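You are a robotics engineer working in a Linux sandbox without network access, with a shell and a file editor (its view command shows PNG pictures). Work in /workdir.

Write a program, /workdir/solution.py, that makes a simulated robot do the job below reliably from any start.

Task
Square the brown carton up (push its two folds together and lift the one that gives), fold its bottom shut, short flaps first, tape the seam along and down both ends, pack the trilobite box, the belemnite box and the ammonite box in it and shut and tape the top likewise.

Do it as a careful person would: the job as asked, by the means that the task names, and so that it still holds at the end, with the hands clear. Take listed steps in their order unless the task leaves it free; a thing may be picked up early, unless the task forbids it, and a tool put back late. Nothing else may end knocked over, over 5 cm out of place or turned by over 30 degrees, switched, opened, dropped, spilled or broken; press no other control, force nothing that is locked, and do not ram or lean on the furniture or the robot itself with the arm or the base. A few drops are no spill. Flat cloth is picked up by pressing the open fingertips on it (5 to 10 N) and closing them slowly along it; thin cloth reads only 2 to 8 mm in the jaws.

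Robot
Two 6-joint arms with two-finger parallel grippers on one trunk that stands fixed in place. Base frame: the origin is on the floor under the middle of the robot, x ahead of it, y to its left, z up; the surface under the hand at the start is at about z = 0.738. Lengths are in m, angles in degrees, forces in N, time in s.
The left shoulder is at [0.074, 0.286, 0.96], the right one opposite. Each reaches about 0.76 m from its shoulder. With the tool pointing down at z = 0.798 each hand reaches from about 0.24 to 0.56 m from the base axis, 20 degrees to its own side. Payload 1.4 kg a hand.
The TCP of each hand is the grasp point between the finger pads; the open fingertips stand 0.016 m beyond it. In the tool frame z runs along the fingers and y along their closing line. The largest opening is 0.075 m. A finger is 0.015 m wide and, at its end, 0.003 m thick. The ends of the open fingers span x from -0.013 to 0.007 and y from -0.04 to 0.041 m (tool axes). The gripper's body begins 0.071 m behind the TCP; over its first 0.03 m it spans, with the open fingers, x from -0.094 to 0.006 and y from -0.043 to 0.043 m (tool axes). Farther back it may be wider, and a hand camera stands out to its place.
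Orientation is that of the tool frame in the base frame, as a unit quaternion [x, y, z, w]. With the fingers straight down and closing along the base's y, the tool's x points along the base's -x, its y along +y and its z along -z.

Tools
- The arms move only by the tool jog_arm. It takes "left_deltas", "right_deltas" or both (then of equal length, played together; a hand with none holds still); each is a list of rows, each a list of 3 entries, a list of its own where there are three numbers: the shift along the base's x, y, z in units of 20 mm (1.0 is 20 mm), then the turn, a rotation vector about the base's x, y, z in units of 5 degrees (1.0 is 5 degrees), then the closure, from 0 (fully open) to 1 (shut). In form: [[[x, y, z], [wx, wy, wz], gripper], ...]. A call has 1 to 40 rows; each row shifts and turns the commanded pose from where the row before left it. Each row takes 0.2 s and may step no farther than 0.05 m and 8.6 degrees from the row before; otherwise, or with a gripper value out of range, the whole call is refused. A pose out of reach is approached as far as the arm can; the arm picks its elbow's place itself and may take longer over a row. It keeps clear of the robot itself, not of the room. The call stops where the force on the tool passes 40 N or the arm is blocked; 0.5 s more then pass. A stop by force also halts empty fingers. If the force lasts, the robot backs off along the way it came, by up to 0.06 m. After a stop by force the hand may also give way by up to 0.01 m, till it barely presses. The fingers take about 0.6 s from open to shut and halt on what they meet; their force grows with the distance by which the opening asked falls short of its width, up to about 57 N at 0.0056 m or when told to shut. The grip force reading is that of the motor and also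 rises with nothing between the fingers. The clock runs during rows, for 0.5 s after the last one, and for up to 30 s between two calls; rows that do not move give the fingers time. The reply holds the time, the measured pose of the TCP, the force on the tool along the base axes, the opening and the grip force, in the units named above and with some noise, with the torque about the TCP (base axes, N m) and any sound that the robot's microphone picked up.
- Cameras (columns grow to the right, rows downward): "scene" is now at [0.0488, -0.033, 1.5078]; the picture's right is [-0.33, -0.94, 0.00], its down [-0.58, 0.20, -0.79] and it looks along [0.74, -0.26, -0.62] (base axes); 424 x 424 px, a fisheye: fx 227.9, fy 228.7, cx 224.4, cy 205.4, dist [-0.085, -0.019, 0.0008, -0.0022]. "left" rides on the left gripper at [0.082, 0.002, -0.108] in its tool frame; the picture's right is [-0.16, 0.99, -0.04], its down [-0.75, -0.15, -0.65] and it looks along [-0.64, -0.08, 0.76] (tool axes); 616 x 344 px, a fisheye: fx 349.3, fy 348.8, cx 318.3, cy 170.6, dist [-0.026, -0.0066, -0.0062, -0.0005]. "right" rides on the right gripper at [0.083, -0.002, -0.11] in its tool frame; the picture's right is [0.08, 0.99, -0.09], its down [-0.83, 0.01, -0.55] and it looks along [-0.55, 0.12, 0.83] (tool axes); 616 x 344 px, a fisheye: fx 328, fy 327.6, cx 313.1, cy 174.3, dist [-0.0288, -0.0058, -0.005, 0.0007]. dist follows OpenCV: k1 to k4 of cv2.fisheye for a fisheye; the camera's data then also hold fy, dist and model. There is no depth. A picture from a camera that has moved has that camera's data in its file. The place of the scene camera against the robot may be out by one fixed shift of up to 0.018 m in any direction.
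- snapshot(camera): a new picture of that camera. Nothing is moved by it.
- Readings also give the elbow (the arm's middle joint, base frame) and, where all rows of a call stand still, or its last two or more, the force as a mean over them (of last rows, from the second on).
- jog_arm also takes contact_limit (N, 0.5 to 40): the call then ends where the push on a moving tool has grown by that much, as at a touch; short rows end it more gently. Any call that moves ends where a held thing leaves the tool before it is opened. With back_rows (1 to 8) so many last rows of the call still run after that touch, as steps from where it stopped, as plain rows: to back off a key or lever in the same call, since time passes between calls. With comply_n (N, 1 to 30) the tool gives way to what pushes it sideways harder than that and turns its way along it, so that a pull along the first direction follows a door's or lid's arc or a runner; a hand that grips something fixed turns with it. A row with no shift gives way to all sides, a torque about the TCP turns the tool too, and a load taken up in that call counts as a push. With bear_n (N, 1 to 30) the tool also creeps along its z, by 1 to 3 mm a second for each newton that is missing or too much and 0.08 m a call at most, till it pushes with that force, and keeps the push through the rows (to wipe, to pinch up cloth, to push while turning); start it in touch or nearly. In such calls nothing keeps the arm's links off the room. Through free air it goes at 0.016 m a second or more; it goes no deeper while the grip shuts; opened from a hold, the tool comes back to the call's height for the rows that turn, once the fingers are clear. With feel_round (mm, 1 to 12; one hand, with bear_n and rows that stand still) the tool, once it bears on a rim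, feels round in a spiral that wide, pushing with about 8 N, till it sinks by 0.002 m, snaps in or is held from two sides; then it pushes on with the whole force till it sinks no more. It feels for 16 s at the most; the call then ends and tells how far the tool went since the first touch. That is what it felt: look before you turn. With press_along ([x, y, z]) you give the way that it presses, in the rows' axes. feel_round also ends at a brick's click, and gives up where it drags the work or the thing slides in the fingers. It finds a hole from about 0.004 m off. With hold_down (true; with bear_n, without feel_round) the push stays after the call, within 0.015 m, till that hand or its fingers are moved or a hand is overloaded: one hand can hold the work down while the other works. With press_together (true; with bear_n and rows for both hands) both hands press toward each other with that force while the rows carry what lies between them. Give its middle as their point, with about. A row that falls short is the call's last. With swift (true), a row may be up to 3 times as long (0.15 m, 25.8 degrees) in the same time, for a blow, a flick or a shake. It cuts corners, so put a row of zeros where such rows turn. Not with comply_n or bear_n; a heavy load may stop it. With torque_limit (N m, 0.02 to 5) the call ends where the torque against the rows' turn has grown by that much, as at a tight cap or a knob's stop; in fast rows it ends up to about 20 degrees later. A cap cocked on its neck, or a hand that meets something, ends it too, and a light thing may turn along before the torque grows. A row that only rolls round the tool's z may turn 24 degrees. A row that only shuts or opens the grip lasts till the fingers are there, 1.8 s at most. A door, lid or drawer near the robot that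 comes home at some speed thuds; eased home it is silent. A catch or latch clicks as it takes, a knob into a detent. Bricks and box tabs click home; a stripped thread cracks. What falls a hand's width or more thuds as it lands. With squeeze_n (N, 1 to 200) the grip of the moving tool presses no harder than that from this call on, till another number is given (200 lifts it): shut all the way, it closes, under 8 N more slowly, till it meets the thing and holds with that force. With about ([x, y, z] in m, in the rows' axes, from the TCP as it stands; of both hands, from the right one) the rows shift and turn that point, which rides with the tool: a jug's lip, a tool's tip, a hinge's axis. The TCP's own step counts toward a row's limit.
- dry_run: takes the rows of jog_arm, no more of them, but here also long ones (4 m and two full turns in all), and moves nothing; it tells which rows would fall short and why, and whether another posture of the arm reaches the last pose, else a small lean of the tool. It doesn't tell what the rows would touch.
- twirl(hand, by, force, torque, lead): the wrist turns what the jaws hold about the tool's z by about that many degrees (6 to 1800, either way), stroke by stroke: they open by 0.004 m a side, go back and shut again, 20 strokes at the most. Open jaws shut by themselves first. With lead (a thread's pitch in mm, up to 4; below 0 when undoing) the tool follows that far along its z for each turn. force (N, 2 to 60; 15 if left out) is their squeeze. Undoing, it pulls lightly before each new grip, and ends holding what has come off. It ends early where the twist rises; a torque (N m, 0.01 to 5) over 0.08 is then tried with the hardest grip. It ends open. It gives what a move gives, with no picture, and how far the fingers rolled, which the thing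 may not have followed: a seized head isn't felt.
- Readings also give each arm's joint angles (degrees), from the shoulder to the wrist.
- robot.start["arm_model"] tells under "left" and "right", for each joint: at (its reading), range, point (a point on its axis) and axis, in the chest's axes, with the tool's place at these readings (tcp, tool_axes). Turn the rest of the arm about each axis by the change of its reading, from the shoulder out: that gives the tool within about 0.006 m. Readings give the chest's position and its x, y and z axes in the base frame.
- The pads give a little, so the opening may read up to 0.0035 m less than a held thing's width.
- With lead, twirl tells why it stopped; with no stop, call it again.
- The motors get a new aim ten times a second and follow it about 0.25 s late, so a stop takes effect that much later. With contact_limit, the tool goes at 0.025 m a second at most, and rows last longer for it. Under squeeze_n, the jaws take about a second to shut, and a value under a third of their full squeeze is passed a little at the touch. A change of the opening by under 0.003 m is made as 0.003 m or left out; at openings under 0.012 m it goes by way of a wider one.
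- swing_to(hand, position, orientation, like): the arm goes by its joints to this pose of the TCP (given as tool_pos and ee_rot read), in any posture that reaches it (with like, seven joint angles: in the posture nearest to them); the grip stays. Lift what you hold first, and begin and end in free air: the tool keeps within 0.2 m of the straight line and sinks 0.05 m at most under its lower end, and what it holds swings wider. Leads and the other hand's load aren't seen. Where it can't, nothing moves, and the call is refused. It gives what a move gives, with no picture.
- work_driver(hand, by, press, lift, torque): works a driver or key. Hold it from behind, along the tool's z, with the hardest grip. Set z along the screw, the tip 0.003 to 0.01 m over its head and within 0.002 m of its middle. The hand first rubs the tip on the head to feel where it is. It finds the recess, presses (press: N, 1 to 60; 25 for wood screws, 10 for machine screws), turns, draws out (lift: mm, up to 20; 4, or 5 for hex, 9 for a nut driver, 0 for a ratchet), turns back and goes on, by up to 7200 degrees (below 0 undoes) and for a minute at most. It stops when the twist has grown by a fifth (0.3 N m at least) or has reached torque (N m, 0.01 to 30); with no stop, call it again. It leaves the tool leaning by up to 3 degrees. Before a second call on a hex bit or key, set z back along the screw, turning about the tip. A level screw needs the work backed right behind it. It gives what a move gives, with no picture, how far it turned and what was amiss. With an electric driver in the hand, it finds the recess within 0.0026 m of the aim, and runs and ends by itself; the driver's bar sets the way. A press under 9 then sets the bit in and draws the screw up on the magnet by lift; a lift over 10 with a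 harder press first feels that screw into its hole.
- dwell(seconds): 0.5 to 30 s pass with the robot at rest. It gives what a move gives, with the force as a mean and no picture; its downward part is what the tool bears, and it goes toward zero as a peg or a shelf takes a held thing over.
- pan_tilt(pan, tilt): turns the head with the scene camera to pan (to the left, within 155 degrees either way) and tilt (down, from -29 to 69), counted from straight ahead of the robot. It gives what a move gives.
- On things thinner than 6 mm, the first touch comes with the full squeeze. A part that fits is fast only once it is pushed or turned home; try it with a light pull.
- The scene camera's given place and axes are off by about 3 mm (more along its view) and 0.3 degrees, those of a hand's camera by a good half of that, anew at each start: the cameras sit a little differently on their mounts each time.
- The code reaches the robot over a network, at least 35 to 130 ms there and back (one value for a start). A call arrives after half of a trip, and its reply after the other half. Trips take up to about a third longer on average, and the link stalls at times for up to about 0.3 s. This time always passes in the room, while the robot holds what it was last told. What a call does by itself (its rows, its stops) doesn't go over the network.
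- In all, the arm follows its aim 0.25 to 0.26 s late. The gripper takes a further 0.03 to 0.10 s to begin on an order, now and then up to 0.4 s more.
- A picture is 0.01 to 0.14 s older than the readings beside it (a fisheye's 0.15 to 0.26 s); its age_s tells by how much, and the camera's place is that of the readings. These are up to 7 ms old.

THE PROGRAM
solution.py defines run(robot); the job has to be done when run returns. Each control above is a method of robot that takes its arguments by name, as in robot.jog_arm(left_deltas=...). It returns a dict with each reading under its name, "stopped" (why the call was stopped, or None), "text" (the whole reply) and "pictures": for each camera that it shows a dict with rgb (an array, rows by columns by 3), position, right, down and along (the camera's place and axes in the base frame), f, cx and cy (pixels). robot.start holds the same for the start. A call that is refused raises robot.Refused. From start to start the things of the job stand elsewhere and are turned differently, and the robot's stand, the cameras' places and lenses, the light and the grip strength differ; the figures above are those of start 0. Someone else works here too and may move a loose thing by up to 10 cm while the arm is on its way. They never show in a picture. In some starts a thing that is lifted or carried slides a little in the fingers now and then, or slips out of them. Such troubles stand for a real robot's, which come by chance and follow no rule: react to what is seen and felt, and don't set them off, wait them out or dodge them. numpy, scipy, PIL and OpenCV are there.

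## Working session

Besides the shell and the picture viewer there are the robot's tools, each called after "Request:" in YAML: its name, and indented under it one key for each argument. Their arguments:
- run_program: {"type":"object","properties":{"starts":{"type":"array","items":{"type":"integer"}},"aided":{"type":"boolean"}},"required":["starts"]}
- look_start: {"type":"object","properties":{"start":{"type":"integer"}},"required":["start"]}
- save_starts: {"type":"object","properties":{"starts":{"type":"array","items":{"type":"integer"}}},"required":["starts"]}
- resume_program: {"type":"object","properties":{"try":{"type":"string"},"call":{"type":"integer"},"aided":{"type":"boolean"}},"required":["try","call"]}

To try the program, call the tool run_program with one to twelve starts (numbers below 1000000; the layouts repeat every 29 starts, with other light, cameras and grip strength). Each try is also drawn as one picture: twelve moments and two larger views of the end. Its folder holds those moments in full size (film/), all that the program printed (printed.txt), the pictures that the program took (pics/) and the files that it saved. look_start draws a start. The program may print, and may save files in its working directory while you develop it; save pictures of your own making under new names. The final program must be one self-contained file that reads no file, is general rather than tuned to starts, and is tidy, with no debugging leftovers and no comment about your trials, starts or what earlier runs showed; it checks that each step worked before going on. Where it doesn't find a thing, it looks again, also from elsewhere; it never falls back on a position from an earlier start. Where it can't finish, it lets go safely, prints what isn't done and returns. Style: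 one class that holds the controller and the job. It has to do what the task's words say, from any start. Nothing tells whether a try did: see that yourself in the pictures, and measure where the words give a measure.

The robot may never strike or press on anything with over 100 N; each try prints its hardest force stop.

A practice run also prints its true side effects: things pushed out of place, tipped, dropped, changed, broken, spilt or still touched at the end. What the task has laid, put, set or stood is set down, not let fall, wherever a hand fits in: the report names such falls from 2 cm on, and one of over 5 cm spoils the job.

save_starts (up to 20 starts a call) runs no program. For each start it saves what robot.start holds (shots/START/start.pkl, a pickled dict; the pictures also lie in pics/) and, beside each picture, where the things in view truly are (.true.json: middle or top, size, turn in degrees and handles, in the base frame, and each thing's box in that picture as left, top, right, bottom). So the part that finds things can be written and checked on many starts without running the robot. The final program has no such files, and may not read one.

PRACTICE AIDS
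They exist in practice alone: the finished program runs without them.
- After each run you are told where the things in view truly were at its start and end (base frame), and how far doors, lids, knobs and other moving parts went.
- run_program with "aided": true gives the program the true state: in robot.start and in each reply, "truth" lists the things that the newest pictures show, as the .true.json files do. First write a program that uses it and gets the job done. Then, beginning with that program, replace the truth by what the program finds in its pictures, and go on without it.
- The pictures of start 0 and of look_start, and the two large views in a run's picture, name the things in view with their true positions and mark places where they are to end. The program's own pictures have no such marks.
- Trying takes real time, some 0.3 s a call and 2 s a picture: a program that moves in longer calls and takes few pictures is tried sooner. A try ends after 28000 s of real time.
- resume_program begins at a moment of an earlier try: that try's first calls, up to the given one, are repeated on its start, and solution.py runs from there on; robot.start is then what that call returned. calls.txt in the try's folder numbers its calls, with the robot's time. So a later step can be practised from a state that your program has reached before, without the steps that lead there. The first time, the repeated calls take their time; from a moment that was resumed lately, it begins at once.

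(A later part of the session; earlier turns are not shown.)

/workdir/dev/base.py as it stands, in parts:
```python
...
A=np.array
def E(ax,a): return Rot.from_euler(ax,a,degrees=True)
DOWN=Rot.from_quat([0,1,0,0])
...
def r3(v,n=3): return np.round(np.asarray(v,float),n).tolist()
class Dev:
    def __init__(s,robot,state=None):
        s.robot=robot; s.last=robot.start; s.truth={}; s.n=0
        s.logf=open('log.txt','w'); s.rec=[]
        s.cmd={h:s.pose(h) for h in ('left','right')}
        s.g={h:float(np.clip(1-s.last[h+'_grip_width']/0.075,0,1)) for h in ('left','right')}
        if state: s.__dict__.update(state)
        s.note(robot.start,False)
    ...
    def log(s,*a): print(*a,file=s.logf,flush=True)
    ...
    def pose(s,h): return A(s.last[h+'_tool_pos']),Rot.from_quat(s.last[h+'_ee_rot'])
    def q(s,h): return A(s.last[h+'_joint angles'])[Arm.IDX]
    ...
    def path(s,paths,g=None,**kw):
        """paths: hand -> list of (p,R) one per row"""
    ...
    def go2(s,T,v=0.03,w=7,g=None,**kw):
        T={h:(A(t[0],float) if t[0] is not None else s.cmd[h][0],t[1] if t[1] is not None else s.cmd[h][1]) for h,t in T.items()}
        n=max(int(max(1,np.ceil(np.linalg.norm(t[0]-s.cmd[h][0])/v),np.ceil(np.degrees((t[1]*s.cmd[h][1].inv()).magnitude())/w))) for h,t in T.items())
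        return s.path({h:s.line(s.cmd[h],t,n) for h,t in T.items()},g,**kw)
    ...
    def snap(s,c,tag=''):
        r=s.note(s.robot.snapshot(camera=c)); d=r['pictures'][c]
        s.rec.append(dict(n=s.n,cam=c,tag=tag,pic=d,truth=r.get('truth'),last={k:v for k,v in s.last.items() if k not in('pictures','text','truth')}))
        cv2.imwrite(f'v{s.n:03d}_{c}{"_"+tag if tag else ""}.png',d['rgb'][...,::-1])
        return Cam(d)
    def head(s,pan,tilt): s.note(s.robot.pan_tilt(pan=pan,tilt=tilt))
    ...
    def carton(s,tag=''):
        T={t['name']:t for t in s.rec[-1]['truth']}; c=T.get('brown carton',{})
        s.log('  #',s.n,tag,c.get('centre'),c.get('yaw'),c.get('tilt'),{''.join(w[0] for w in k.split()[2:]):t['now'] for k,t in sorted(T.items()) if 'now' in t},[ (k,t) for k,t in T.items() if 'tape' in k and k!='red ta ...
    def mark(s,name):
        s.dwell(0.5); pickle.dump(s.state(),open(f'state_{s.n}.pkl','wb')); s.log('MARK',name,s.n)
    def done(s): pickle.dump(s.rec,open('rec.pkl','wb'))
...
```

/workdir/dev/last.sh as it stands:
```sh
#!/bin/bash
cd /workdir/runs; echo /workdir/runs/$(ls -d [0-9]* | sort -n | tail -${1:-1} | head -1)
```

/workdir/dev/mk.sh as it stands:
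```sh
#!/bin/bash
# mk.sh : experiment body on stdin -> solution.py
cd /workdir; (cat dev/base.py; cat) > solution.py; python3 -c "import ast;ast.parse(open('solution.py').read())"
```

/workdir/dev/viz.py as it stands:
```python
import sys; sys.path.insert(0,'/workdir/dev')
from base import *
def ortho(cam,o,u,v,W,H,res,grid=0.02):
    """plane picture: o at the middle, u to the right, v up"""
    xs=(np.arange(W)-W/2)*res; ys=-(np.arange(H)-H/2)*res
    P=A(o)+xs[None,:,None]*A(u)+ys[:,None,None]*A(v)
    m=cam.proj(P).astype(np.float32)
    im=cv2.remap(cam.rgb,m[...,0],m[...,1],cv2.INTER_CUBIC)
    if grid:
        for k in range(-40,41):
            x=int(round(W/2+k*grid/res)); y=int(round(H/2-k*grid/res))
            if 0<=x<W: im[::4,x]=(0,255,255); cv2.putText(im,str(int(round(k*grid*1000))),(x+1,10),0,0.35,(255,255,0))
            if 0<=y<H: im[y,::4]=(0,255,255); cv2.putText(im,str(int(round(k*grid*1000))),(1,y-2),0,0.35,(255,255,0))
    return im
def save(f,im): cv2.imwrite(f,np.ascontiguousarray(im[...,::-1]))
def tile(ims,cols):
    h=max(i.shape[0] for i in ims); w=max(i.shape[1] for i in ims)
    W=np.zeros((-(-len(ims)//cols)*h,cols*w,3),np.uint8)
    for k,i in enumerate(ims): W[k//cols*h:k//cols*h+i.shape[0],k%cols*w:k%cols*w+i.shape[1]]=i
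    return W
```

```bash
cd $(/workdir/dev/last.sh); sed -E 's/ T\[[^]]*\] w[0-9.]+ q\[[^]]*\]//g' log.txt | cut -c1-250; python3 - <<'EOF'
import glob,sys; sys.path.insert(0,'/workdir/dev')
from viz import *
save('/tmp/a.png',tile([cv2.resize(cv2.imread(f)[170:310,110:310,::-1],None,fx=1.6,fy=1.6,interpolation=cv2.INTER_CUBIC) for f in sorted(glob.glob('v*scene*'))][:15],5))
EOF
```

```text
2 t3.9 l p[0.32,0.121,0.835] e[1,4,6] r[1,-1,-1] F[0.8,-0.7,1.9] | r p[0.333,-0.276,0.824] e[1,-3,-2] r[-2,0,-1] F[-2.4,0.6,0.7] 
3 t5.7 l p[0.321,0.119,0.75] e[2,3,7] r[0,-0,-0] F[-0.3,2,7.7] | r p[0.333,-0.276,0.745] e[1,-2,5] r[-1,1,0] F[-1,0.1,1.9] 
  # 5  [0.326, 0.002, 0.735] -88.0 0 {'bbf': 0.0, 'btf': 0.0, 'bw': 178.0, 'fbf': 0.0, 'ftf': 0.0, 'lbf': 0.0, 'ltf': 0.0, 'lw': 2.0, 'rbf': -0.0, 'rw': 2.0} []
MARK down 6
7 t8.4 l p[0.32,0.117,0.75] e[1,12,7] r[2,-0,-0] F[-1.6,5.5,5.6] | r p[0.337,-0.264,0.743] e[5,-11,0] r[-1,-0,-1] F[2.3,-5.5,2.2] 
  # 8  [0.326, 0.002, 0.735] -88.0 0 {'bbf': 0.0, 'btf': 0.0, 'bw': 178.0, 'fbf': 0.0, 'ftf': 0.0, 'lbf': 0.0, 'ltf': 0.0, 'lw': 2.0, 'rbf': -0.0, 'rw': 2.0} []
9 t9.4 l p[0.32,0.117,0.75] e[1,12,7] r[2,-0,-0] F[-1.6,4.8,6.2] | r p[0.337,-0.256,0.743] e[5,-12,1] r[-1,-1,-1] F[1,-6.8,4.2] 
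  # 10  [0.326, 0.002, 0.735] -88.0 0 {'bbf': 0.0, 'btf': 0.0, 'bw': 178.0, 'fbf': 0.0, 'ftf': 0.0, 'lbf': 0.0, 'ltf': 0.0, 'lw': 2.0, 'rbf': -0.0, 'rw': 2.0} []
11 t10.6 l p[0.32,0.117,0.75] e[1,12,7] r[2,-0,-0] F[-3.1,5.8,6.5] | r p[0.337,-0.245,0.742] e[6,-12,0] r[-1,-1,-1] F[2.5,-5.5,2.6] 
  # 12  [0.326, 0.003, 0.735] -88.0 0 {'bbf': 0.0, 'btf': 0.0, 'bw': 178.0, 'fbf': 0.0, 'ftf': 0.0, 'lbf': 0.0, 'ltf': 0.0, 'lw': 2.0, 'rbf': -0.0, 'rw': 2.0} []
13 t11.8 l p[0.32,0.117,0.75] e[1,12,7] r[2,-0,0] F[-2,5.9,6.4] | r p[0.326,-0.233,0.754] e[-5,-1,-11] r[-2,1,0] F[1,0.5,-2.9] 
  # 14 10 [0.322, 0.019, 0.738] -91.0 2 {'bbf': 0.0, 'btf': 0.0, 'bw': 178.0, 'fbf': 0.0, 'ftf': 0.0, 'lbf': 0.0, 'ltf': 0.0, 'lw': 2.0, 'rbf': -0.0, 'rw': 2.0} []
15 t13.0 l p[0.32,0.117,0.75] e[1,12,7] r[2,-0,0] F[-1.6,6.1,6.6] | r p[0.33,-0.23,0.777] e[-1,-4,-9] r[-1,0,0] F[1.7,-0.6,-3.5] 
  # 16 20 [0.321, 0.02, 0.735] -91.0 0 {'bbf': 0.1, 'btf': 0.1, 'bw': 178.0, 'fbf': -0.0, 'ftf': -0.0, 'lbf': 0.0, 'ltf': 0.0, 'lw': 2.0, 'rbf': -0.1, 'rw': 2.0} []
17 t14.4 l p[0.32,0.117,0.75] e[1,12,7] r[2,-0,0] F[-1.7,5.9,6.1] | r p[0.334,-0.214,0.806] e[4,-3,-7] r[-1,-1,0] F[3.2,-1.7,-1.5] 
  # 18 35 [0.321, 0.02, 0.735] -91.0 0 {'bbf': 0.1, 'btf': 0.1, 'bw': 178.0, 'fbf': -0.0, 'ftf': -0.0, 'lbf': 0.0, 'ltf': 0.0, 'lw': 2.0, 'rbf': -0.1, 'rw': 2.0} []
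19 t16.0 l p[0.32,0.117,0.75] e[1,12,7] r[2,-0,0] F[-2.5,5.4,4.9] | r p[0.332,-0.192,0.828] e[2,-4,-8] r[-1,-0,0] F[3.4,-1.8,-1.3] 
  # 20 50 [0.321, 0.02, 0.735] -91.0 0 {'bbf': 0.1, 'btf': 0.1, 'bw': 178.0, 'fbf': -0.0, 'ftf': -0.0, 'lbf': 0.0, 'ltf': 0.0, 'lw': 2.0, 'rbf': -0.1, 'rw': 2.0} []
21 t17.8 l p[0.321,0.118,0.75] e[2,12,8] r[4,0,1] F[2,3.2,10.1] | r p[0.33,-0.154,0.85] e[2,-5,-7] r[-1,1,0] F[3.4,-1.4,-1.7] 
  # 22 70 [0.321, 0.02, 0.735] -91.0 0 {'bbf': 0.1, 'btf': 0.1, 'bw': 178.0, 'fbf': -0.0, 'ftf': -0.0, 'lbf': 0.0, 'ltf': 0.0, 'lw': 2.0, 'rbf': -0.1, 'rw': 2.0} []
23 t19.6 l p[0.321,0.115,0.757] e[2,4,17] r[1,1,1] F[-5.5,4.8,17.1] | r p[0.328,-0.105,0.86] e[1,-1,-4] r[-0,1,1] F[4,-0.6,-1] 
  # 24 90 [0.322, 0.012, 0.738] -91.0 2 {'bbf': 0.1, 'btf': 0.1, 'bw': 178.0, 'fbf': -0.0, 'ftf': -0.0, 'lbf': 0.0, 'ltf': 0.0, 'lw': 2.0, 'rbf': -0.0, 'rw': 2.0} []
MARK square 25
26 t23.1 r p[0.328,-0.185,0.862] e[-1,-1,-3] r[-1,0,-0] F[-2.9,1.2,0.6] 
  # 27 released [0.323, 0.008, 0.738] -91.0 2 {'bbf': 0.1, 'btf': 0.1, 'bw': 178.0, 'fbf': -0.0, 'ftf': -0.0, 'lbf': 0.0, 'ltf': 0.0, 'lw': 2.0, 'rbf': -0.0, 'rw': 2.0} []
  # 29 10s [0.323, 0.007, 0.735] -91.0 0 {'bbf': 0.1, 'btf': 0.1, 'bw': 178.0, 'fbf': -0.0, 'ftf': -0.0, 'lbf': 0.0, 'ltf': 0.0, 'lw': 2.0, 'rbf': -0.0, 'rw': 2.0} []
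30 t36.9 l p[0.327,0.106,0.763] e[8,-7,24] r[-3,-1,-0] F[-3.2,4.7,15] | r p[0.324,-0.084,0.861] e[-2,-3,-1] r[0,1,1] F[2.5,0.8,-1] 
  # 31 100 [0.323, 0.007, 0.735] -91.0 0 {'bbf': 0.1, 'btf': 0.1, 'bw': 178.0, 'fbf': -0.0, 'ftf': -0.0, 'lbf': 0.0, 'ltf': 0.0, 'lw': 2.0, 'rbf': -0.0, 'rw': 2.0} []
32 t39.9 r p[0.328,-0.203,0.864] e[-2,-1,2] r[-1,-0,-0] F[-4,1.2,-0.3] 
  # 33 released [0.323, 0.007, 0.735] -91.0 0 {'bbf': 0.1, 'btf': 0.1, 'bw': 178.0, 'fbf': -0.0, 'ftf': -0.0, 'lbf': 0.0, 'ltf': 0.0, 'lw': 2.0, 'rbf': -0.0, 'rw': 2.0} []
  # 35 10s [0.323, 0.007, 0.735] -91.0 0 {'bbf': 0.1, 'btf': 0.1, 'bw': 178.0, 'fbf': -0.0, 'ftf': -0.0, 'lbf': 0.0, 'ltf': 0.0, 'lw': 2.0, 'rbf': -0.0, 'rw': 2.0} []
36 t55.1 l p[0.33,0.103,0.784] e[11,-12,48] r[-9,-1,-1] F[-6.6,5.8,28] | r p[0.32,-0.052,0.857] e[-5,-3,4] r[0,0,1] F[-1.2,-1.6,0.8] 
  # 37 115 [0.323, 0.007, 0.735] -91.0 0 {'bbf': 0.1, 'btf': 0.1, 'bw': 178.0, 'fbf': -0.0, 'ftf': -0.0, 'lbf': 0.0, 'ltf': 0.0, 'lw': 2.0, 'rbf': -0.0, 'rw': 2.0} []
38 t58.1 r p[0.325,-0.17,0.851] e[-4,-0,-2] r[-1,0,-0] F[-3.6,1.3,0.2] 
  # 39 released [0.323, 0.007, 0.735] -91.0 0 {'bbf': 0.1, 'btf': 0.1, 'bw': 178.0, 'fbf': -0.0, 'ftf': -0.0, 'lbf': 0.0, 'ltf': 0.0, 'lw': 2.0, 'rbf': -0.0, 'rw': 2.0} []
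  # 41 10s [0.323, 0.007, 0.735] -91.0 0 {'bbf': 0.1, 'btf': 0.1, 'bw': 178.0, 'fbf': -0.0, 'ftf': -0.0, 'lbf': 0.0, 'ltf': 0.0, 'lw': 2.0, 'rbf': -0.0, 'rw': 2.0} []
MARK end 42
```

View /tmp/a.png

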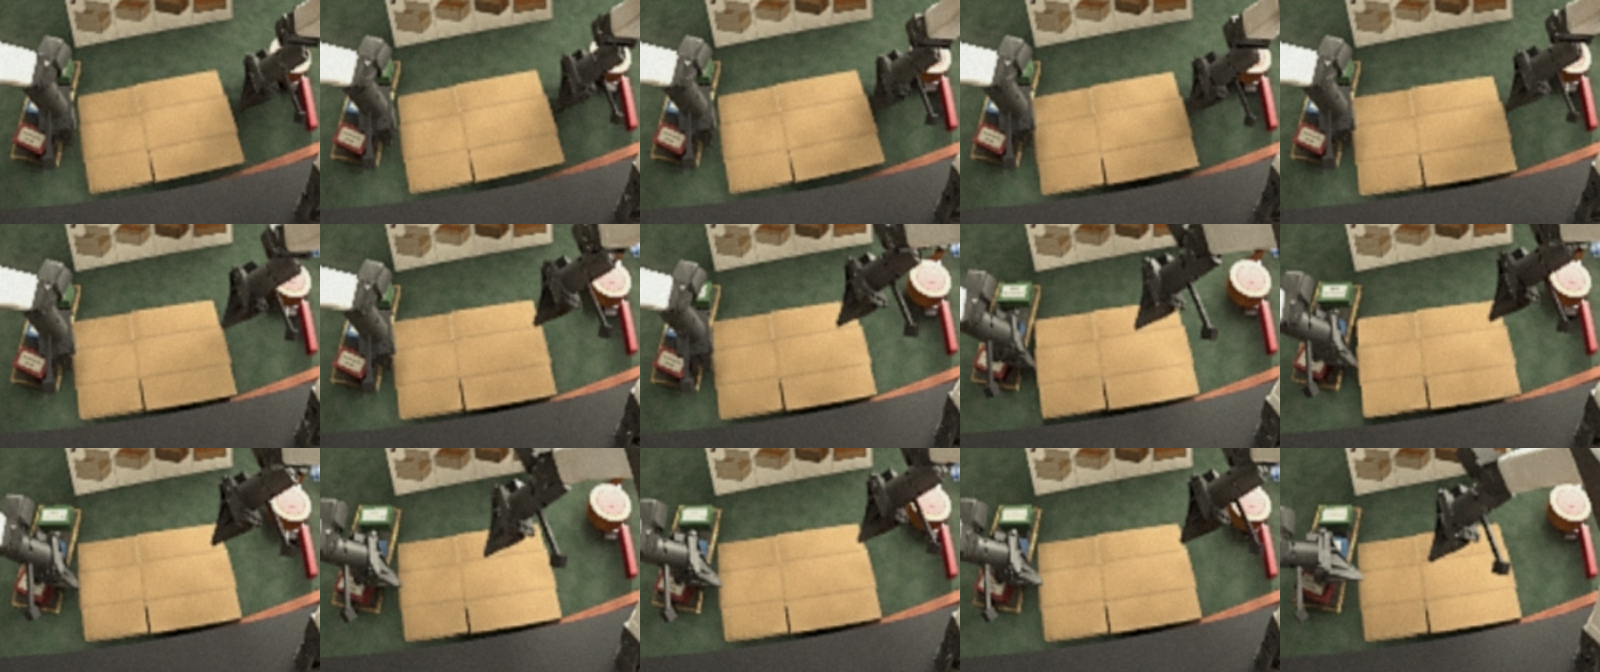

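```bash
cd /workdir; python3 - <<'EOF'
s=open('dev/base.py').read()
s=s.replace(""" T{r[h+'_ft_torque']} w{r[h+'_grip_width']} q{r3(s.q(h),0)}\"""",""" w{r[h+'_grip_width']} q{r3(s.q(h),0)}\"""").replace("F{r[h+'_ft_force']}","F{r3(r[h+'_ft_force'],0)}")
s=s.replace("""{''.join(w[0] for w in k.split()[2:]):t['now'] for k,t in sorted(T.items()) if 'now' in t},[ (k,t) for k,t in T.items() if 'tape' in k and k!='red tape gun'])""","""' '.join(''.join(w[0] for w in k.split()[2:])+'=%.0f'%t['now'] for k,t in sorted(T.items()) if 'now' in t and abs(t['now'])>0.6),*[(k,t) for k,t in T.items() if 'tape' in k and k!='red tape gun'])""")
s+='''
    def see(s,tag='',cam='scene'): c=s.snap(cam,str(tag)); s.carton(tag); return c
    def tipof(s,h): p,R=s.pose(h); return p+R.apply(TIP)
TIP=A([-0.003,0,0.016]); Z=A([0,0,1.])
def tip(p,R): return (A(p)-R.apply(TIP),R)
def resume(robot,run,n):
    import glob
    return Dev(robot,pickle.load(open(glob.glob(f'/workdir/runs/{run:03d}_*/state_{n}.pkl')[0],'rb')))
'''
open('dev/base.py','w').write(s)
EOF
cat > dev/show.py <<'EOF'
#!/usr/bin/env python3
"""show.py [x0 y0 w h scale cols] : tile the scene pictures of the last run -> /tmp/a.png"""
import glob,sys,subprocess; sys.path.insert(0,'/workdir/dev')
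from viz import *
D=subprocess.check_output('/workdir/dev/last.sh').decode().strip()
a=sys.argv[1:]; x,y,w,h=[int(v) for v in a[:4]] if a else (110,160,200,150); k=float(a[4]) if len(a)>4 else 1.5; cols=int(a[5]) if len(a)>5 else 5
ims=[]
for f in sorted(glob.glob(D+'/v*scene*'))[int(a[6]) if len(a)>6 else 0:][:20]:
    im=cv2.resize(cv2.imread(f)[y:y+h,x:x+w,::-1],None,fx=k,fy=k,interpolation=cv2.INTER_CUBIC)
    cv2.putText(im,f.split('/')[-1][1:-4].replace('_scene',''),(2,12),0,0.45,(255,255,0)); ims.append(im)
save('/tmp/a.png',tile(ims,cols))
EOF
cat > dev/lg <<'EOF'
#!/bin/bash
cd $(/workdir/dev/last.sh); sed -E 's/ w[0-9.]+ q\[[^]]*\]//g; s/ r\[[^]]*\]//g' log.txt | cut -c1-${1:-200}; tail -n 4 printed.txt | cut -c1-300
EOF
chmod +x dev/show.py dev/lg
dev/mk.sh <<'EOF'
def run(robot):
    d=resume(robot,8,6)
    C=d.truth['brown carton']; Rc=E('z',C['yaw']+90); s=Rc.apply([0,-1,0]); T=0.733
    L=A(C['centre'])-0.1*s; L[2]=T
    RL=lambda t:Rc*E('x',-t)*DOWN
    RR=lambda t:Rc*E('x',t)*DOWN
    for k in [0.01,0.025,0.04]:
        d.go2({'left':tip(L+k*s-0.001*Z,RL(10)),'right':tip(L+(0.35-k)*s-0.002*Z,RR(40))},v=0.005); d.see(k)
    for z in [0.01,0.02,0.035]:
        d.go2({'left':tip(L+k*s-0.001*Z,RL(10)),'right':tip(L+(0.35-k)*s+z*Z,RR(40))},v=0.005); d.see(z)
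    d.mark('x')
    d.done()
EOF
```

```text
(no output)
```

Request:
resume_program:
  try: "008_start1"
  call: 6
  aided: true

```text
start 1: the program ran to its end; ended at 16 s after 13 calls; force stops 0; side effects: loan right is still touched; loan left is still touched; picture: runs/009_start1/film.png
truly, at the start (base frame, m): brown carton middle [0.326, 0.002, 0.735], turned -88.0 degrees; trilobite box middle [0.413, 0.177, 0.759], turned 69.0 degrees; brown carton inside top [0.287, 0.001, 0.806], turned -88.0 degrees; belemnite box middle [0.506, 0.15, 0.759], turned 80.0 degrees; ammonite box middle [0.336, 0.209, 0.759], turned -120.0 degrees; brown carton front bottom flap middle [0.245, 0.0, 0.735], turned to 0.0 degrees (shut 90.0, open 0.0); brown carton left bottom flap middle [0.248, 0.03, 0.741], turned to 0.0 degrees (shut 90.0, open 0.0); brown carton back bottom flap middle [0.249, -0.14, 0.743], turned to 0.0 degrees (shut 90.0, open 0.0); brown carton left wall middle [0.325, 0.032, 0.741], turned to 2.0 degrees (shut 90.0, open 0.0); brown carton back wall middle [0.33, -0.138, 0.743], turned to 178.0 degrees (shut 90.0, open 0.0); brown carton front top flap middle [0.408, 0.004, 0.735], turned to 0.0 degrees (shut 90.0, open 0.0); brown carton left top flap middle [0.403, 0.034, 0.741], turned to 0.0 degrees (shut 90.0, open 0.0); brown carton back top flap middle [0.411, -0.135, 0.743], turned to 0.0 degrees (shut 90.0, open 0.0); loan board middle [0.42, 0.18, 0.738], turned -106.0 degrees; carton leaflet middle [0.691, -0.106, 0.865], turned -87.0 degrees; red tape gun middle [0.401, -0.421, 0.762], turned -10.0 degrees
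truly, at the end (base frame, m): brown carton middle [0.326, 0.002, 0.74], turned -88.0 degrees; trilobite box middle [0.413, 0.177, 0.759], turned 69.0 degrees; brown carton inside top [0.286, 0.004, 0.812], turned -88.0 degrees; belemnite box middle [0.506, 0.15, 0.759], turned 80.0 degrees; ammonite box middle [0.336, 0.209, 0.759], turned -120.0 degrees; brown carton left wall middle [0.324, 0.032, 0.745], turned to 2.0 degrees (shut 90.0, open 0.0); brown carton right wall middle [0.333, -0.168, 0.752], turned to 2.0 degrees (shut 90.0, open 0.0); brown carton left bottom flap middle [0.247, 0.029, 0.745], turned to 0.0 degrees (shut 90.0, open 0.0); brown carton left top flap middle [0.402, 0.035, 0.745], turned to 0.0 degrees (shut 90.0, open 0.0); brown carton back wall middle [0.332, -0.137, 0.757], turned to 178.0 degrees (shut 90.0, open 0.0); brown carton right bottom flap middle [0.256, -0.171, 0.752], turned to -0.0 degrees (shut 90.0, open 0.0); loan board middle [0.42, 0.18, 0.738], turned -106.0 degrees; brown carton front bottom flap middle [0.244, -0.002, 0.74], turned to 0.0 degrees (shut 90.0, open 0.0); brown carton front top flap middle [0.407, 0.005, 0.74], turned to 0.0 degrees (shut 90.0, open 0.0); brown carton back top flap middle [0.413, -0.134, 0.757], turned to 0.0 degrees (shut 90.0, open 0.0); brown carton back bottom flap middle [0.25, -0.141, 0.757], turned to 0.0 degrees (shut 90.0, open 0.0)
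truly, parts that move: brown carton front bottom flap turns from 90 (shut) to 0 (open) degrees: 0 at the start, 0 to 0 on the way, 0 at the end; brown carton left bottom flap turns from 90 (shut) to 0 (open) degrees: 0 at the start, 0 to 0 on the way, 0 at the end; brown carton back bottom flap turns from 90 (shut) to 0 (open) degrees: 0 at the start, 0 to 0 on the way, 0 at the end; brown carton left wall turns from 90 (shut) to 0 (open) degrees: 2 at the start, 2 to 2 on the way, 2 at the end; brown carton back wall turns from 90 (shut) to 0 (open) degrees: 178 at the start, 178 to 178 on the way, 178 at the end; brown carton front top flap turns from 90 (shut) to 0 (open) degrees: 0 at the start, 0 to 0 on the way, 0 at the end; brown carton left top flap turns from 90 (shut) to 0 (open) degrees: 0 at the start, 0 to 0 on the way, 0 at the end; brown carton back top flap turns from 90 (shut) to 0 (open) degrees: 0 at the start, 0 to 0 on the way, 0 at the end
```

```bash
cd /workdir; dev/lg; ls runs; cat $(dev/last.sh)/calls.txt | head -9
```

```text
7 t8.6 l p[0.318,0.1,0.75] e[-2,5,3] F[-2,2,2] | r p[0.337,-0.258,0.743] e[5,-9,-0] F[2,-6,2] 
  # 8 0.01 [0.326, 0.002, 0.735] -88.0 0 bw=178 lw=2
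9 t10.0 l p[0.32,0.09,0.751] e[-1,11,3] F[-2,4,3] | r p[0.337,-0.249,0.743] e[6,-16,-0] F[2,-8,3] 
  # 10 0.025 [0.327, -0.002, 0.735] -89.0 0 bw=178 lw=2
11 t11.2 l p[0.319,0.089,0.75] e[-2,25,3] F[-2,7,4] | r p[0.338,-0.248,0.743] e[8,-29,-0] F[2,-15,8] 
  # 12 0.04 [0.326, -0.002, 0.735] -89.0 0 bw=178 lw=2
13 t12.4 l p[0.317,0.091,0.75] e[-4,26,3] F[-1,8,5] | r p[0.339,-0.245,0.744] e[8,-27,-11] F[3,-11,0] 
  # 14 0.01 [0.325, 0.0, 0.735] -88.0 0 bw=178 lw=2
15 t13.6 l p[0.316,0.092,0.75] e[-4,27,2] F[-2,8,4] | r p[0.341,-0.244,0.748] e[10,-26,-17] F[3,-9,-3] 
  # 16 0.02 [0.326, 0.001, 0.736] -88.0 1 bw=178 lw=2
17 t15.0 l p[0.316,0.092,0.75] e[-4,27,2] F[-2,7,6] | r p[0.341,-0.243,0.763] e[11,-25,-17] F[3,-10,-2] 
  # 18 0.035 [0.326, 0.002, 0.74] -88.0 3 bw=178 lw=2
MARK x 19
003_start1
004_start1
005_start1
006_start1
007_start1
008_start1
009_start1
1 1.6 s pan_tilt
2 3.9 s jog_arm
3 5.7 s jog_arm
4 5.7 s snapshot
5 5.8 s snapshot
6 6.8 s dwell
7 8.6 s jog_arm
8 8.6 s snapshot
9 10.0 s jog_arm
```

```bash
cd /workdir; dev/mk.sh <<'EOF'
def run(robot):
    d=resume(robot,8,6)
    C=d.truth['brown carton']; Rc=E('z',C['yaw']+90); s=Rc.apply([0,-1,0]); T=0.733
    L=A(C['centre'])-0.1*s; L[2]=T
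    RL=lambda t:Rc*E('x',-t)*DOWN
    RR=lambda t:Rc*E('x',t)*DOWN
    d.go2({'left':tip(L-0.01*s+0.004*Z,RL(28)),'right':tip(L+0.365*s+0.01*Z,RR(5))},v=0.01)
    for k in [0.01,0.025,0.04,0.05,0.06,0.07,0.08,0.09,0.1]:
        d.go2({'left':tip(L+(k*1.3+0.01)*s-(0.002+k*0.03)*Z,RL(28)),'right':tip(L+(0.36-k)*s-(0.002+k*0.03)*Z,RR(5))},v=0.005); d.see(k)
        if d.truth['brown carton left wall']['now']>10: break
    d.mark('x')
    d.done()
EOF
```

```text
(no output)
```

Request:
resume_program:
  try: "008_start1"
  call: 6
  aided: true

```text
start 1: the program ran to its end; ended at 25 s after 20 calls; force stops 2, the hardest at 56 N; side effects: loan back is still touched; loan left is still touched; picture: runs/010_start1/film.png
truly, at the start (base frame, m): brown carton middle [0.326, 0.002, 0.735], turned -88.0 degrees; trilobite box middle [0.413, 0.177, 0.759], turned 69.0 degrees; brown carton inside top [0.287, 0.001, 0.806], turned -88.0 degrees; belemnite box middle [0.506, 0.15, 0.759], turned 80.0 degrees; ammonite box middle [0.336, 0.209, 0.759], turned -120.0 degrees; brown carton front bottom flap middle [0.245, 0.0, 0.735], turned to 0.0 degrees (shut 90.0, open 0.0); brown carton left bottom flap middle [0.248, 0.03, 0.741], turned to 0.0 degrees (shut 90.0, open 0.0); brown carton back bottom flap middle [0.249, -0.14, 0.743], turned to 0.0 degrees (shut 90.0, open 0.0); brown carton left wall middle [0.325, 0.032, 0.741], turned to 2.0 degrees (shut 90.0, open 0.0); brown carton back wall middle [0.33, -0.138, 0.743], turned to 178.0 degrees (shut 90.0, open 0.0); brown carton front top flap middle [0.408, 0.004, 0.735], turned to 0.0 degrees (shut 90.0, open 0.0); brown carton left top flap middle [0.403, 0.034, 0.741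], turned to 0.0 degrees (shut 90.0, open 0.0); brown carton back top flap middle [0.411, -0.135, 0.743], turned to 0.0 degrees (shut 90.0, open 0.0); loan board middle [0.42, 0.18, 0.738], turned -106.0 degrees; carton leaflet middle [0.691, -0.106, 0.865], turned -87.0 degrees; red tape gun middle [0.401, -0.421, 0.762], turned -10.0 degrees
truly, at the end (base frame, m): brown carton middle [0.328, -0.016, 0.735], turned -88.0 degrees; trilobite box middle [0.413, 0.177, 0.759], turned 70.0 degrees; brown carton inside top [0.288, -0.017, 0.806], turned -88.0 degrees; belemnite box middle [0.506, 0.15, 0.759], turned 80.0 degrees; ammonite box middle [0.336, 0.209, 0.759], turned -120.0 degrees; brown carton left wall middle [0.327, 0.015, 0.741], turned to 2.0 degrees (shut 90.0, open 0.0); brown carton back wall middle [0.332, -0.155, 0.743], turned to 178.0 degrees (shut 90.0, open 0.0); brown carton left bottom flap middle [0.249, 0.012, 0.741], turned to 0.0 degrees (shut 90.0, open 0.0); brown carton left top flap middle [0.404, 0.017, 0.741], turned to 0.0 degrees (shut 90.0, open 0.0); brown carton back bottom flap middle [0.251, -0.158, 0.743], turned to 0.0 degrees (shut 90.0, open 0.0); brown carton front bottom flap middle [0.247, -0.018, 0.735], turned to 0.0 degrees (shut 90.0, open 0.0); brown carton back top flap middle [0.414, -0.153, 0.743], turned to 0.0 degrees (shut 90.0, open 0.0); brown carton front top flap middle [0.409, -0.013, 0.735], turned to -0.0 degrees (shut 90.0, open 0.0); loan board middle [0.421, 0.18, 0.738], turned -106.0 degrees; red tape gun middle [0.401, -0.421, 0.762], turned -10.0 degrees; carton leaflet middle [0.691, -0.106, 0.865], turned -87.0 degrees
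truly, parts that move: brown carton front bottom flap turns from 90 (shut) to 0 (open) degrees: 0 at the start, 0 to 0 on the way, 0 at the end; brown carton left bottom flap turns from 90 (shut) to 0 (open) degrees: 0 at the start, 0 to 0 on the way, 0 at the end; brown carton back bottom flap turns from 90 (shut) to 0 (open) degrees: 0 at the start, 0 to 0 on the way, 0 at the end; brown carton left wall turns from 90 (shut) to 0 (open) degrees: 2 at the start, 2 to 2 on the way, 2 at the end; brown carton back wall turns from 90 (shut) to 0 (open) degrees: 178 at the start, 178 to 178 on the way, 178 at the end; brown carton front top flap turns from 90 (shut) to 0 (open) degrees: 0 at the start, 0 to 0 on the way, -0 at the end; brown carton left top flap turns from 90 (shut) to 0 (open) degrees: 0 at the start, 0 to 0 on the way, 0 at the end; brown carton back top flap turns from 90 (shut) to 0 (open) degrees: 0 at the start, 0 to 0 on the way, 0 at the end
```

```bash
cd /workdir; cat $(dev/last.sh)/log.txt
```

```text
7 t8.4 l p[0.321,0.121,0.753] e[2,2,2] r[1,0,1] F[0,0,4] w0.0 q[19,33,127,10,65,24] | r p[0.332,-0.26,0.755] e[-0,5,-4] r[2,1,1] F[4,0,-1] w0.0 q[4,31,122,27,83,1] 
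8 t10.3 l p[0.313,0.093,0.753] e[-7,6,8] r[0,1,-0] F[-4,4,7] w0.0 q[23,34,126,9,65,28] | r p[0.335,-0.251,0.751] e[3,-1,4] r[0,-1,0] F[-0,-0,2] w0.0 q[6,31,123,25,85,4] 
  # 9 0.01 [0.327, -0.007, 0.735] -88.0 0 bw=178 lw=2 rw=2
10 t11.8 l p[0.314,0.088,0.753] e[-7,21,8] r[2,2,0] F[-3,11,12] w0.0 q[25,34,124,11,67,30] | r p[0.335,-0.25,0.75] e[3,-15,4] r[-3,-1,0] F[-1,-5,5] w0.0 q[8,32,123,25,88,6] 
  # 11 0.025 [0.327, -0.009, 0.735] -88.0 0 bw=178 lw=2 rw=2
12 t13.2 l p[0.314,0.085,0.752] e[-7,38,8] r[6,2,0] F[-2,17,19] w0.0 q[27,34,122,14,70,31] | r p[0.335,-0.248,0.75] e[4,-29,5] r[-6,-1,1] F[-1,-7,8] w0.0 q[10,32,122,25,91,7] 
  # 13 0.04 [0.327, -0.009, 0.735] -88.0 0 bw=178 lw=2 rw=2
14 t14.4 l p[0.314,0.083,0.752] e[-7,49,8] r[8,2,0] F[-2,20,21] w0.0 q[28,35,120,17,72,32] | r p[0.335,-0.247,0.751] e[5,-38,5] r[-8,-2,1] F[-1,-11,5] w0.0 q[11,32,122,25,93,8] 
  # 15 0.05 [0.327, -0.009, 0.735] -88.0 0 bw=178 lw=2 rw=2
16 t15.6 l p[0.314,0.081,0.752] e[-8,60,8] r[11,3,0] F[-1,22,22] w0.0 q[29,36,118,20,75,33] | r p[0.335,-0.246,0.751] e[5,-47,6] r[-10,-2,1] F[-1,-13,6] w0.0 q[13,32,122,26,95,9] 
  # 17 0.06 [0.327, -0.01, 0.735] -88.0 0 bw=178 lw=2 rw=2
18 t16.8 l p[0.314,0.08,0.751] e[-8,72,8] r[13,3,0] F[-1,24,25] w0.0 q[30,36,116,22,77,34] | r p[0.336,-0.246,0.751] e[6,-56,6] r[-12,-2,1] F[-1,-16,7] w0.0 q[14,32,121,26,97,11] 
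  # 19 0.07 [0.327, -0.01, 0.735] -88.0 0 bw=178 lw=2 rw=2
20 t17.8 l p[0.315,0.08,0.752] e[-8,85,9] r[14,3,1] F[0,1,0] w0.0 q[30,36,115,23,77,34] | r p[0.334,-0.254,0.752] e[5,-75,7] r[-15,-2,1] F[2,-2,0] w0.0 q[14,32,121,27,100,11] {'stopped': 'stopped in row 3 (left hand): the force on the tool passed its limit at 56 N (the readings are from after the stop); the commanded pose is now the measured one', 'stops so far': '1, the hardest at 56 N', 'stopped in row 3 (left hand)': 'the force on the tool passed its limit at 56 N (the readings are from after the stop); the commanded pose is now the measured one'}
  # 21 0.08 [0.328, -0.015, 0.735] -88.0 0 bw=178 lw=2 rw=2
22 t22.4 l p[0.315,0.073,0.749] e[-8,91,6] r[19,3,1] F[0,27,30] w0.0 q[33,38,112,26,81,37] | r p[0.334,-0.247,0.752] e[5,-78,7] r[-17,-2,1] F[0,-22,9] w0.0 q[16,33,120,28,102,13] {'stops so far': '1, the hardest at 56 N'}
  # 23 0.09 [0.328, -0.014, 0.735] -88.0 0 bw=178 lw=2 rw=2
24 t23.5 l p[0.315,0.077,0.751] e[-9,108,9] r[20,4,1] F[2,0,5] w0.0 q[33,38,111,28,82,37] | r p[0.333,-0.253,0.753] e[5,-94,9] r[-19,-2,1] F[1,-1,-0] w0.0 q[16,33,120,29,104,13] {'stopped': 'stopped in row 3 (left hand): the force on the tool passed its limit at 40 N (the readings are from after the stop); the commanded pose is now the measured one', 'stops so far': '2, the hardest at 56 N', 'stopped in row 3 (left hand)': 'the force on the tool passed its limit at 40 N (the readings are from after the stop); the commanded pose is now the measured one'}
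  # 25 0.1 [0.328, -0.016, 0.735] -88.0 0 bw=178 lw=2 rw=2
MARK x 26
```

```bash
cd /workdir; dev/mk.sh <<'EOF'
def run(robot):
    d=Dev(robot)
    d.head(-15,60); d.see()
    T=0.7305
    for tl,tr in [(45,45),(45,15),(58,58),(35,30)]:
        C=d.truth['brown carton']; Rc=E('z',C['yaw']+90); s=Rc.apply([0,-1,0])
        L=A(C['centre'])-0.1*s; L[2]=T
        RL=lambda t:Rc*E('x',-t)*E('y',-15)*DOWN
        RR=lambda t:Rc*E('x',t)*E('y',-15)*DOWN
        def both(kl,zl,kr,zr,v=0.01): return d.go2({'left':tip(L+kl*s+zl*Z,RL(tl)),'right':tip(L+(0.34-kr)*s+zr*Z,RR(tr))},v=v,g={'left':1,'right':1})
        both(-0.02,0.06,-0.02,0.06,0.03)
        both(-0.02,-0.002,-0.02,-0.002)
        both(0.02,-0.002,0.02,-0.002); d.see('touch'); d.snap('left'); d.snap('right')
        if tl==45 and tr==45: d.mark('touch')
        both(0.04,-0.004,0.035,0.0); d.see('squeeze')
        both(0.04,-0.004,0.04,0.04); d.see('lift')
        both(0.05,-0.004,0.06,0.08); d.see('lift2')
        if d.truth['brown carton left wall']['now']>10: break
        both(0.02,-0.002,0.02,0.0)
        both(-0.02,0.0,-0.02,0.0); d.see()
    d.mark('x')
    d.done()
EOF
```

```text
(no output)
```

Request:
run_program:
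  starts: [27]
  aided: true

```text
start 27: the program ran to its end; ended at 57 s after 64 calls; force stops 2, the hardest at 40 N; side effects: none; picture: runs/011_start27/film.png
truly, at the start (base frame, m): brown carton middle [0.38, -0.174, 0.732], turned -71.0 degrees; trilobite box middle [0.425, 0.197, 0.755], turned -160.0 degrees; brown carton inside top [0.343, -0.187, 0.804], turned -71.0 degrees; belemnite box middle [0.382, 0.258, 0.755], turned -151.0 degrees; ammonite box middle [0.44, 0.122, 0.755], turned 38.0 degrees; loan board middle [0.419, 0.191, 0.736], turned 23.0 degrees; brown carton left bottom flap middle [0.297, -0.171, 0.738], turned to 0.0 degrees (shut 90.0, open 0.0); brown carton left wall middle [0.37, -0.146, 0.738], turned to 2.0 degrees (shut 90.0, open 0.0); brown carton front bottom flap middle [0.304, -0.201, 0.732], turned to 0.0 degrees (shut 90.0, open 0.0); brown carton left top flap middle [0.443, -0.12, 0.738], turned to 0.0 degrees (shut 90.0, open 0.0); brown carton front top flap middle [0.457, -0.147, 0.732], turned to 0.0 degrees (shut 90.0, open 0.0); brown carton back bottom flap middle [0.35, -0.333, 0.741], turned to 0.0 degrees (shut 90.0, open 0.0); brown carton back wall middle [0.427, -0.306, 0.741], turned to 178.0 degrees (shut 90.0, open 0.0); brown carton back top flap middle [0.504, -0.279, 0.741], turned to 0.0 degrees (shut 90.0, open 0.0)
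truly, at the end (base frame, m): brown carton middle [0.412, -0.222, 0.732], turned -72.0 degrees; trilobite box middle [0.425, 0.197, 0.755], turned -160.0 degrees; brown carton inside top [0.374, -0.234, 0.804], turned -72.0 degrees; belemnite box middle [0.382, 0.258, 0.755], turned -151.0 degrees; ammonite box middle [0.44, 0.122, 0.755], turned 38.0 degrees; brown carton left wall middle [0.403, -0.193, 0.738], turned to 2.0 degrees (shut 90.0, open 0.0); red tape gun middle [0.414, -0.567, 0.761], turned -11.0 degrees; brown carton right wall middle [0.465, -0.384, 0.735], turned to 2.0 degrees (shut 90.0, open 0.0); brown carton left bottom flap middle [0.329, -0.217, 0.738], turned to 0.0 degrees (shut 90.0, open 0.0); brown carton left top flap middle [0.476, -0.169, 0.738], turned to 0.0 degrees (shut 90.0, open 0.0); brown carton right bottom flap middle [0.391, -0.408, 0.734], turned to -0.0 degrees (shut 90.0, open 0.0); brown carton back wall middle [0.456, -0.355, 0.741], turned to 178.0 degrees (shut 90.0, open 0.0); brown carton right top flap middle [0.539, -0.359, 0.734], turned to -0.0 degrees (shut 90.0, open 0.0); brown carton front bottom flap middle [0.335, -0.247, 0.732], turned to 0.0 degrees (shut 90.0, open 0.0); brown carton back bottom flap middle [0.378, -0.38, 0.741], turned to 0.0 degrees (shut 90.0, open 0.0); brown carton back top flap middle [0.533, -0.33, 0.741], turned to 0.0 degrees (shut 90.0, open 0.0)
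truly, parts that move: brown carton left bottom flap turns from 90 (shut) to 0 (open) degrees: 0 at the start, 0 to 0 on the way, 0 at the end; brown carton left wall turns from 90 (shut) to 0 (open) degrees: 2 at the start, 2 to 2 on the way, 2 at the end; brown carton front bottom flap turns from 90 (shut) to 0 (open) degrees: 0 at the start, 0 to 0 on the way, 0 at the end; brown carton left top flap turns from 90 (shut) to 0 (open) degrees: 0 at the start, 0 to 0 on the way, 0 at the end; brown carton front top flap turns from 90 (shut) to 0 (open) degrees: 0 at the start, 0 to 0 on the way, 0 at the end; brown carton back bottom flap turns from 90 (shut) to 0 (open) degrees: 0 at the start, 0 to 0 on the way, 0 at the end; brown carton back wall turns from 90 (shut) to 0 (open) degrees: 178 at the start, 178 to 178 on the way, 178 at the end; brown carton back top flap turns from 90 (shut) to 0 (open) degrees: 0 at the start, 0 to 0 on the way, 0 at the end
```

```bash
cd /workdir; dev/lg
```

```text
  # 2  [0.38, -0.174, 0.732] -71.0 0 bw=178 lw=2
3 t5.5 l p[0.332,-0.053,0.806] e[1,-0,5] F[1,-1,1] | r p[0.453,-0.418,0.811] e[-9,14,10] F[-7,4,0] {'right hand out of reach, approached as far as the arm can': 'row 16 (row 16: joint 4 at its end (1 
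4 t7.1 l p[0.332,-0.052,0.762] e[1,1,23] F[1,-0,1] | r p[0.454,-0.42,0.78] e[-7,12,41] F[-6,4,1] {'right hand out of reach, approached as far as the arm can': 'row 5 (row 5: joint 4 at its end (1 is a
5 t8.7 l p[0.346,-0.093,0.748] e[2,-3,9] F[-0,3,4] | r p[0.452,-0.404,0.771] e[4,-10,32] F[4,-7,13] 
  # 6 touch [0.388, -0.192, 0.732] -71.0 0 bw=178 lw=2
MARK touch 9
10 t11.4 l p[0.35,-0.099,0.747] e[-0,11,10] F[-9,22,20] | r p[0.454,-0.404,0.77] e[11,-24,29] F[3,-10,13] 
  # 11 squeeze [0.391, -0.196, 0.732] -71.0 0 bw=178 lw=2
12 t13.1 l p[0.355,-0.111,0.748] e[4,-1,11] F[-2,5,6] | r p[0.444,-0.38,0.771] e[2,-5,-10] F[2,-2,0] 
  # 13 lift [0.395, -0.209, 0.732] -72.0 0 bw=178 lw=2
14 t14.8 l p[0.358,-0.12,0.748] e[5,-1,11] F[-2,6,6] | r p[0.434,-0.364,0.804] e[-2,-8,-17] F[5,-3,-1] 
  # 15 lift2 [0.398, -0.219, 0.732] -73.0 0 bw=178 lw=2
16 t17.4 l p[0.351,-0.105,0.747] e[7,-14,8] F[2,-4,-1] | r p[0.448,-0.385,0.768] e[-1,9,28] F[-6,7,9] 
17 t18.8 l p[0.339,-0.075,0.746] e[8,-22,5] F[1,-3,-2] | r p[0.468,-0.415,0.762] e[6,17,21] F[-8,7,8] {'right hand out of reach, approached as far as the arm can': 'row 4 (row 4: joint 4 at its end (1
  # 18  [0.398, -0.219, 0.732] -73.0 0 bw=178 lw=2
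19 t20.5 l p[0.347,-0.082,0.784] e[-6,14,-17] F[-0,-0,-3] | r p[0.452,-0.473,0.771] e[-17,-0,-34] F[4,-4,-0] 
20 t22.5 l p[0.346,-0.082,0.746] e[-7,15,7] F[-5,8,11] | r p[0.461,-0.473,0.747] e[-8,1,5] F[-1,4,10] 
21 t23.6 l p[0.354,-0.089,0.747] e[-11,45,9] F[2,-3,-1] | r p[0.464,-0.469,0.748] e[7,-34,6] F[-4,3,2] {'stopped': 'stopped in row 3 (left hand): the force on the tool passed its limit at 40 N (the re
  # 22 touch [0.399, -0.22, 0.732] -73.0 0 bw=178 lw=2
25 t26.1 l p[0.374,-0.138,0.748] e[3,15,12] F[-6,16,15] | r p[0.471,-0.467,0.747] e[18,-46,2] F[4,-10,3] {'stops so far': '1, the hardest at 40 N'}
  # 26 squeeze [0.411, -0.236, 0.732] -73.0 0 bw=178 lw=2 rw=2
27 t27.8 l p[0.374,-0.139,0.749] e[4,15,12] F[-7,14,12] | r p[0.475,-0.465,0.777] e[25,-49,-8] F[4,-9,-1] {'stops so far': '1, the hardest at 40 N'}
  # 28 lift [0.413, -0.236, 0.741] -72.0 5 bw=178 lw=2 rw=2
29 t29.8 l p[0.376,-0.14,0.749] e[2,24,13] F[-1,5,4] | r p[0.482,-0.459,0.826] e[37,-62,1] F[-0,-0,-1] {'stopped': 'stopped in row 5 (left hand): the force on the tool passed its limit at 40 N (the re
  # 30 lift2 [0.415, -0.235, 0.755] -71.0 13 bw=178 lw=2 rw=2
31 t32.3 l p[0.374,-0.137,0.749] e[9,-2,10] F[1,2,4] | r p[0.473,-0.468,0.748] e[16,-33,4] F[-2,-3,2] {'stops so far': '2, the hardest at 40 N'}
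32 t33.9 l p[0.359,-0.11,0.747] e[6,-14,6] F[2,-3,-1] | r p[0.469,-0.471,0.747] e[1,2,3] F[-6,3,1] {'stops so far': '2, the hardest at 40 N'}
  # 33  [0.409, -0.223, 0.732] -73.0 0 bw=178 lw=2 rw=2
34 t35.4 l p[0.354,-0.095,0.757] e[-9,3,-41] F[2,-2,-4] | r p[0.476,-0.478,0.767] e[-6,8,-31] F[-2,1,1] {'right hand out of reach, approached as far as the arm can': 'row 4 (row 4: joint 4 at its end 
35 t36.2 l p[0.361,-0.102,0.769] e[-2,-3,32] F[0,-1,1] | r p[0.475,-0.477,0.768] e[-7,9,32] F[-0,2,1] {'right hand out of reach, approached as far as the arm can': 'row 1 (row 1: joint 4 at its end (1
36 t37.0 l p[0.36,-0.102,0.758] e[-15,35,22] F[-2,2,2] | r p[0.472,-0.474,0.767] e[2,-26,31] F[1,0,1] {'right hand out of reach, approached as far as the arm can': 'row 1 (row 1: joint 4 at its end (1
  # 37 touch [0.409, -0.223, 0.732] -73.0 0 bw=178 lw=2 rw=2
40 t38.2 l p[0.366,-0.11,0.759] e[-15,46,25] F[-0,1,3] | r p[0.472,-0.472,0.767] e[7,-39,28] F[-2,2,0] {'right hand out of reach, approached as far as the arm can': 'row 1 (row 1: joint 4 at its end (
  # 41 squeeze [0.409, -0.223, 0.732] -73.0 0 bw=178 lw=2 rw=2
42 t39.0 l p[0.369,-0.115,0.754] e[-12,41,20] F[-1,2,3] | r p[0.47,-0.47,0.765] e[6,-41,-13] F[2,-1,-0] {'right hand out of reach, approached as far as the arm can': 'row 1 (row 1: joint 4 at its end 
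  # 43 lift [0.409, -0.223, 0.732] -73.0 0 bw=178 lw=2 rw=2
44 t40.4 l p[0.375,-0.129,0.755] e[-9,36,20] F[-1,3,3] | r p[0.46,-0.456,0.758] e[1,-47,-60] F[-2,2,-1] {'right hand out of reach, approached as far as the arm can': 'row 2 (row 2: joint 4 at its end 
  # 45 lift2 [0.409, -0.223, 0.732] -73.0 0 bw=178 lw=2 rw=2
46 t41.3 l p[0.377,-0.132,0.753] e[2,4,16] F[-1,3,4] | r p[0.46,-0.456,0.759] e[-10,-9,21] F[0,0,-0] {'right hand out of reach, approached as far as the arm can': 'row 1 (row 1: joint 4 at its end (1 
47 t42.1 l p[0.377,-0.132,0.753] e[13,-34,14] F[1,-1,3] | r p[0.46,-0.456,0.759] e[-22,30,20] F[5,-3,-1] {'right hand out of reach, approached as far as the arm can': 'row 1 (row 1: joint 4 at its end
  # 48  [0.41, -0.224, 0.732] -73.0 0 bw=178 lw=2 rw=2
49 t43.5 l p[0.367,-0.11,0.778] e[1,-7,-25] F[0,-0,-0] | r p[0.471,-0.466,0.783] e[-10,16,-20] F[-1,1,-1] {'right hand out of reach, approached as far as the arm can': 'row 3 (row 3: joint 4 at its en
50 t45.1 l p[0.363,-0.102,0.748] e[-3,1,8] F[-2,3,3] | r p[0.485,-0.484,0.763] e[4,-2,22] F[-6,4,2] {'stops so far': '2, the hardest at 40 N'}
51 t46.7 l p[0.373,-0.126,0.749] e[-5,16,9] F[-4,10,8] | r p[0.473,-0.458,0.746] e[4,-15,5] F[5,-6,-0] {'stops so far': '2, the hardest at 40 N'}
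  # 52 touch [0.409, -0.222, 0.733] -73.0 0 bw=178 lw=2 rw=2
55 t48.3 l p[0.374,-0.128,0.749] e[-10,33,11] F[-8,17,15] | r p[0.474,-0.457,0.746] e[8,-28,2] F[5,-8,-0] {'stops so far': '2, the hardest at 40 N'}
  # 56 squeeze [0.41, -0.222, 0.732] -73.0 0 bw=178 lw=2 rw=2
57 t50.0 l p[0.373,-0.128,0.749] e[-10,33,11] F[-7,16,16] | r p[0.479,-0.453,0.779] e[15,-29,-5] F[4,-7,-2] {'stops so far': '2, the hardest at 40 N'}
  # 58 lift [0.411, -0.221, 0.742] -72.0 5 bw=178 lw=2 rw=2
59 t51.7 l p[0.374,-0.129,0.749] e[-12,41,11] F[-9,18,18] | r p[0.482,-0.444,0.822] e[24,-38,-1] F[7,-8,-0] {'stops so far': '2, the hardest at 40 N'}
  # 60 lift2 [0.412, -0.219, 0.755] -71.0 13 bw=178 lw=2 rw=2
61 t54.2 l p[0.373,-0.127,0.749] e[-5,15,9] F[-1,7,14] | r p[0.478,-0.458,0.753] e[8,-14,9] F[-5,3,-0] {'stops so far': '2, the hardest at 40 N'}
62 t55.8 l p[0.369,-0.113,0.749] e[3,-10,7] F[2,-4,-0] | r p[0.492,-0.487,0.757] e[10,-5,14] F[-6,4,1] {'stops so far': '2, the hardest at 40 N'}
  # 63  [0.412, -0.222, 0.732] -72.0 0 bw=178 lw=2 rw=2
MARK x 64
```

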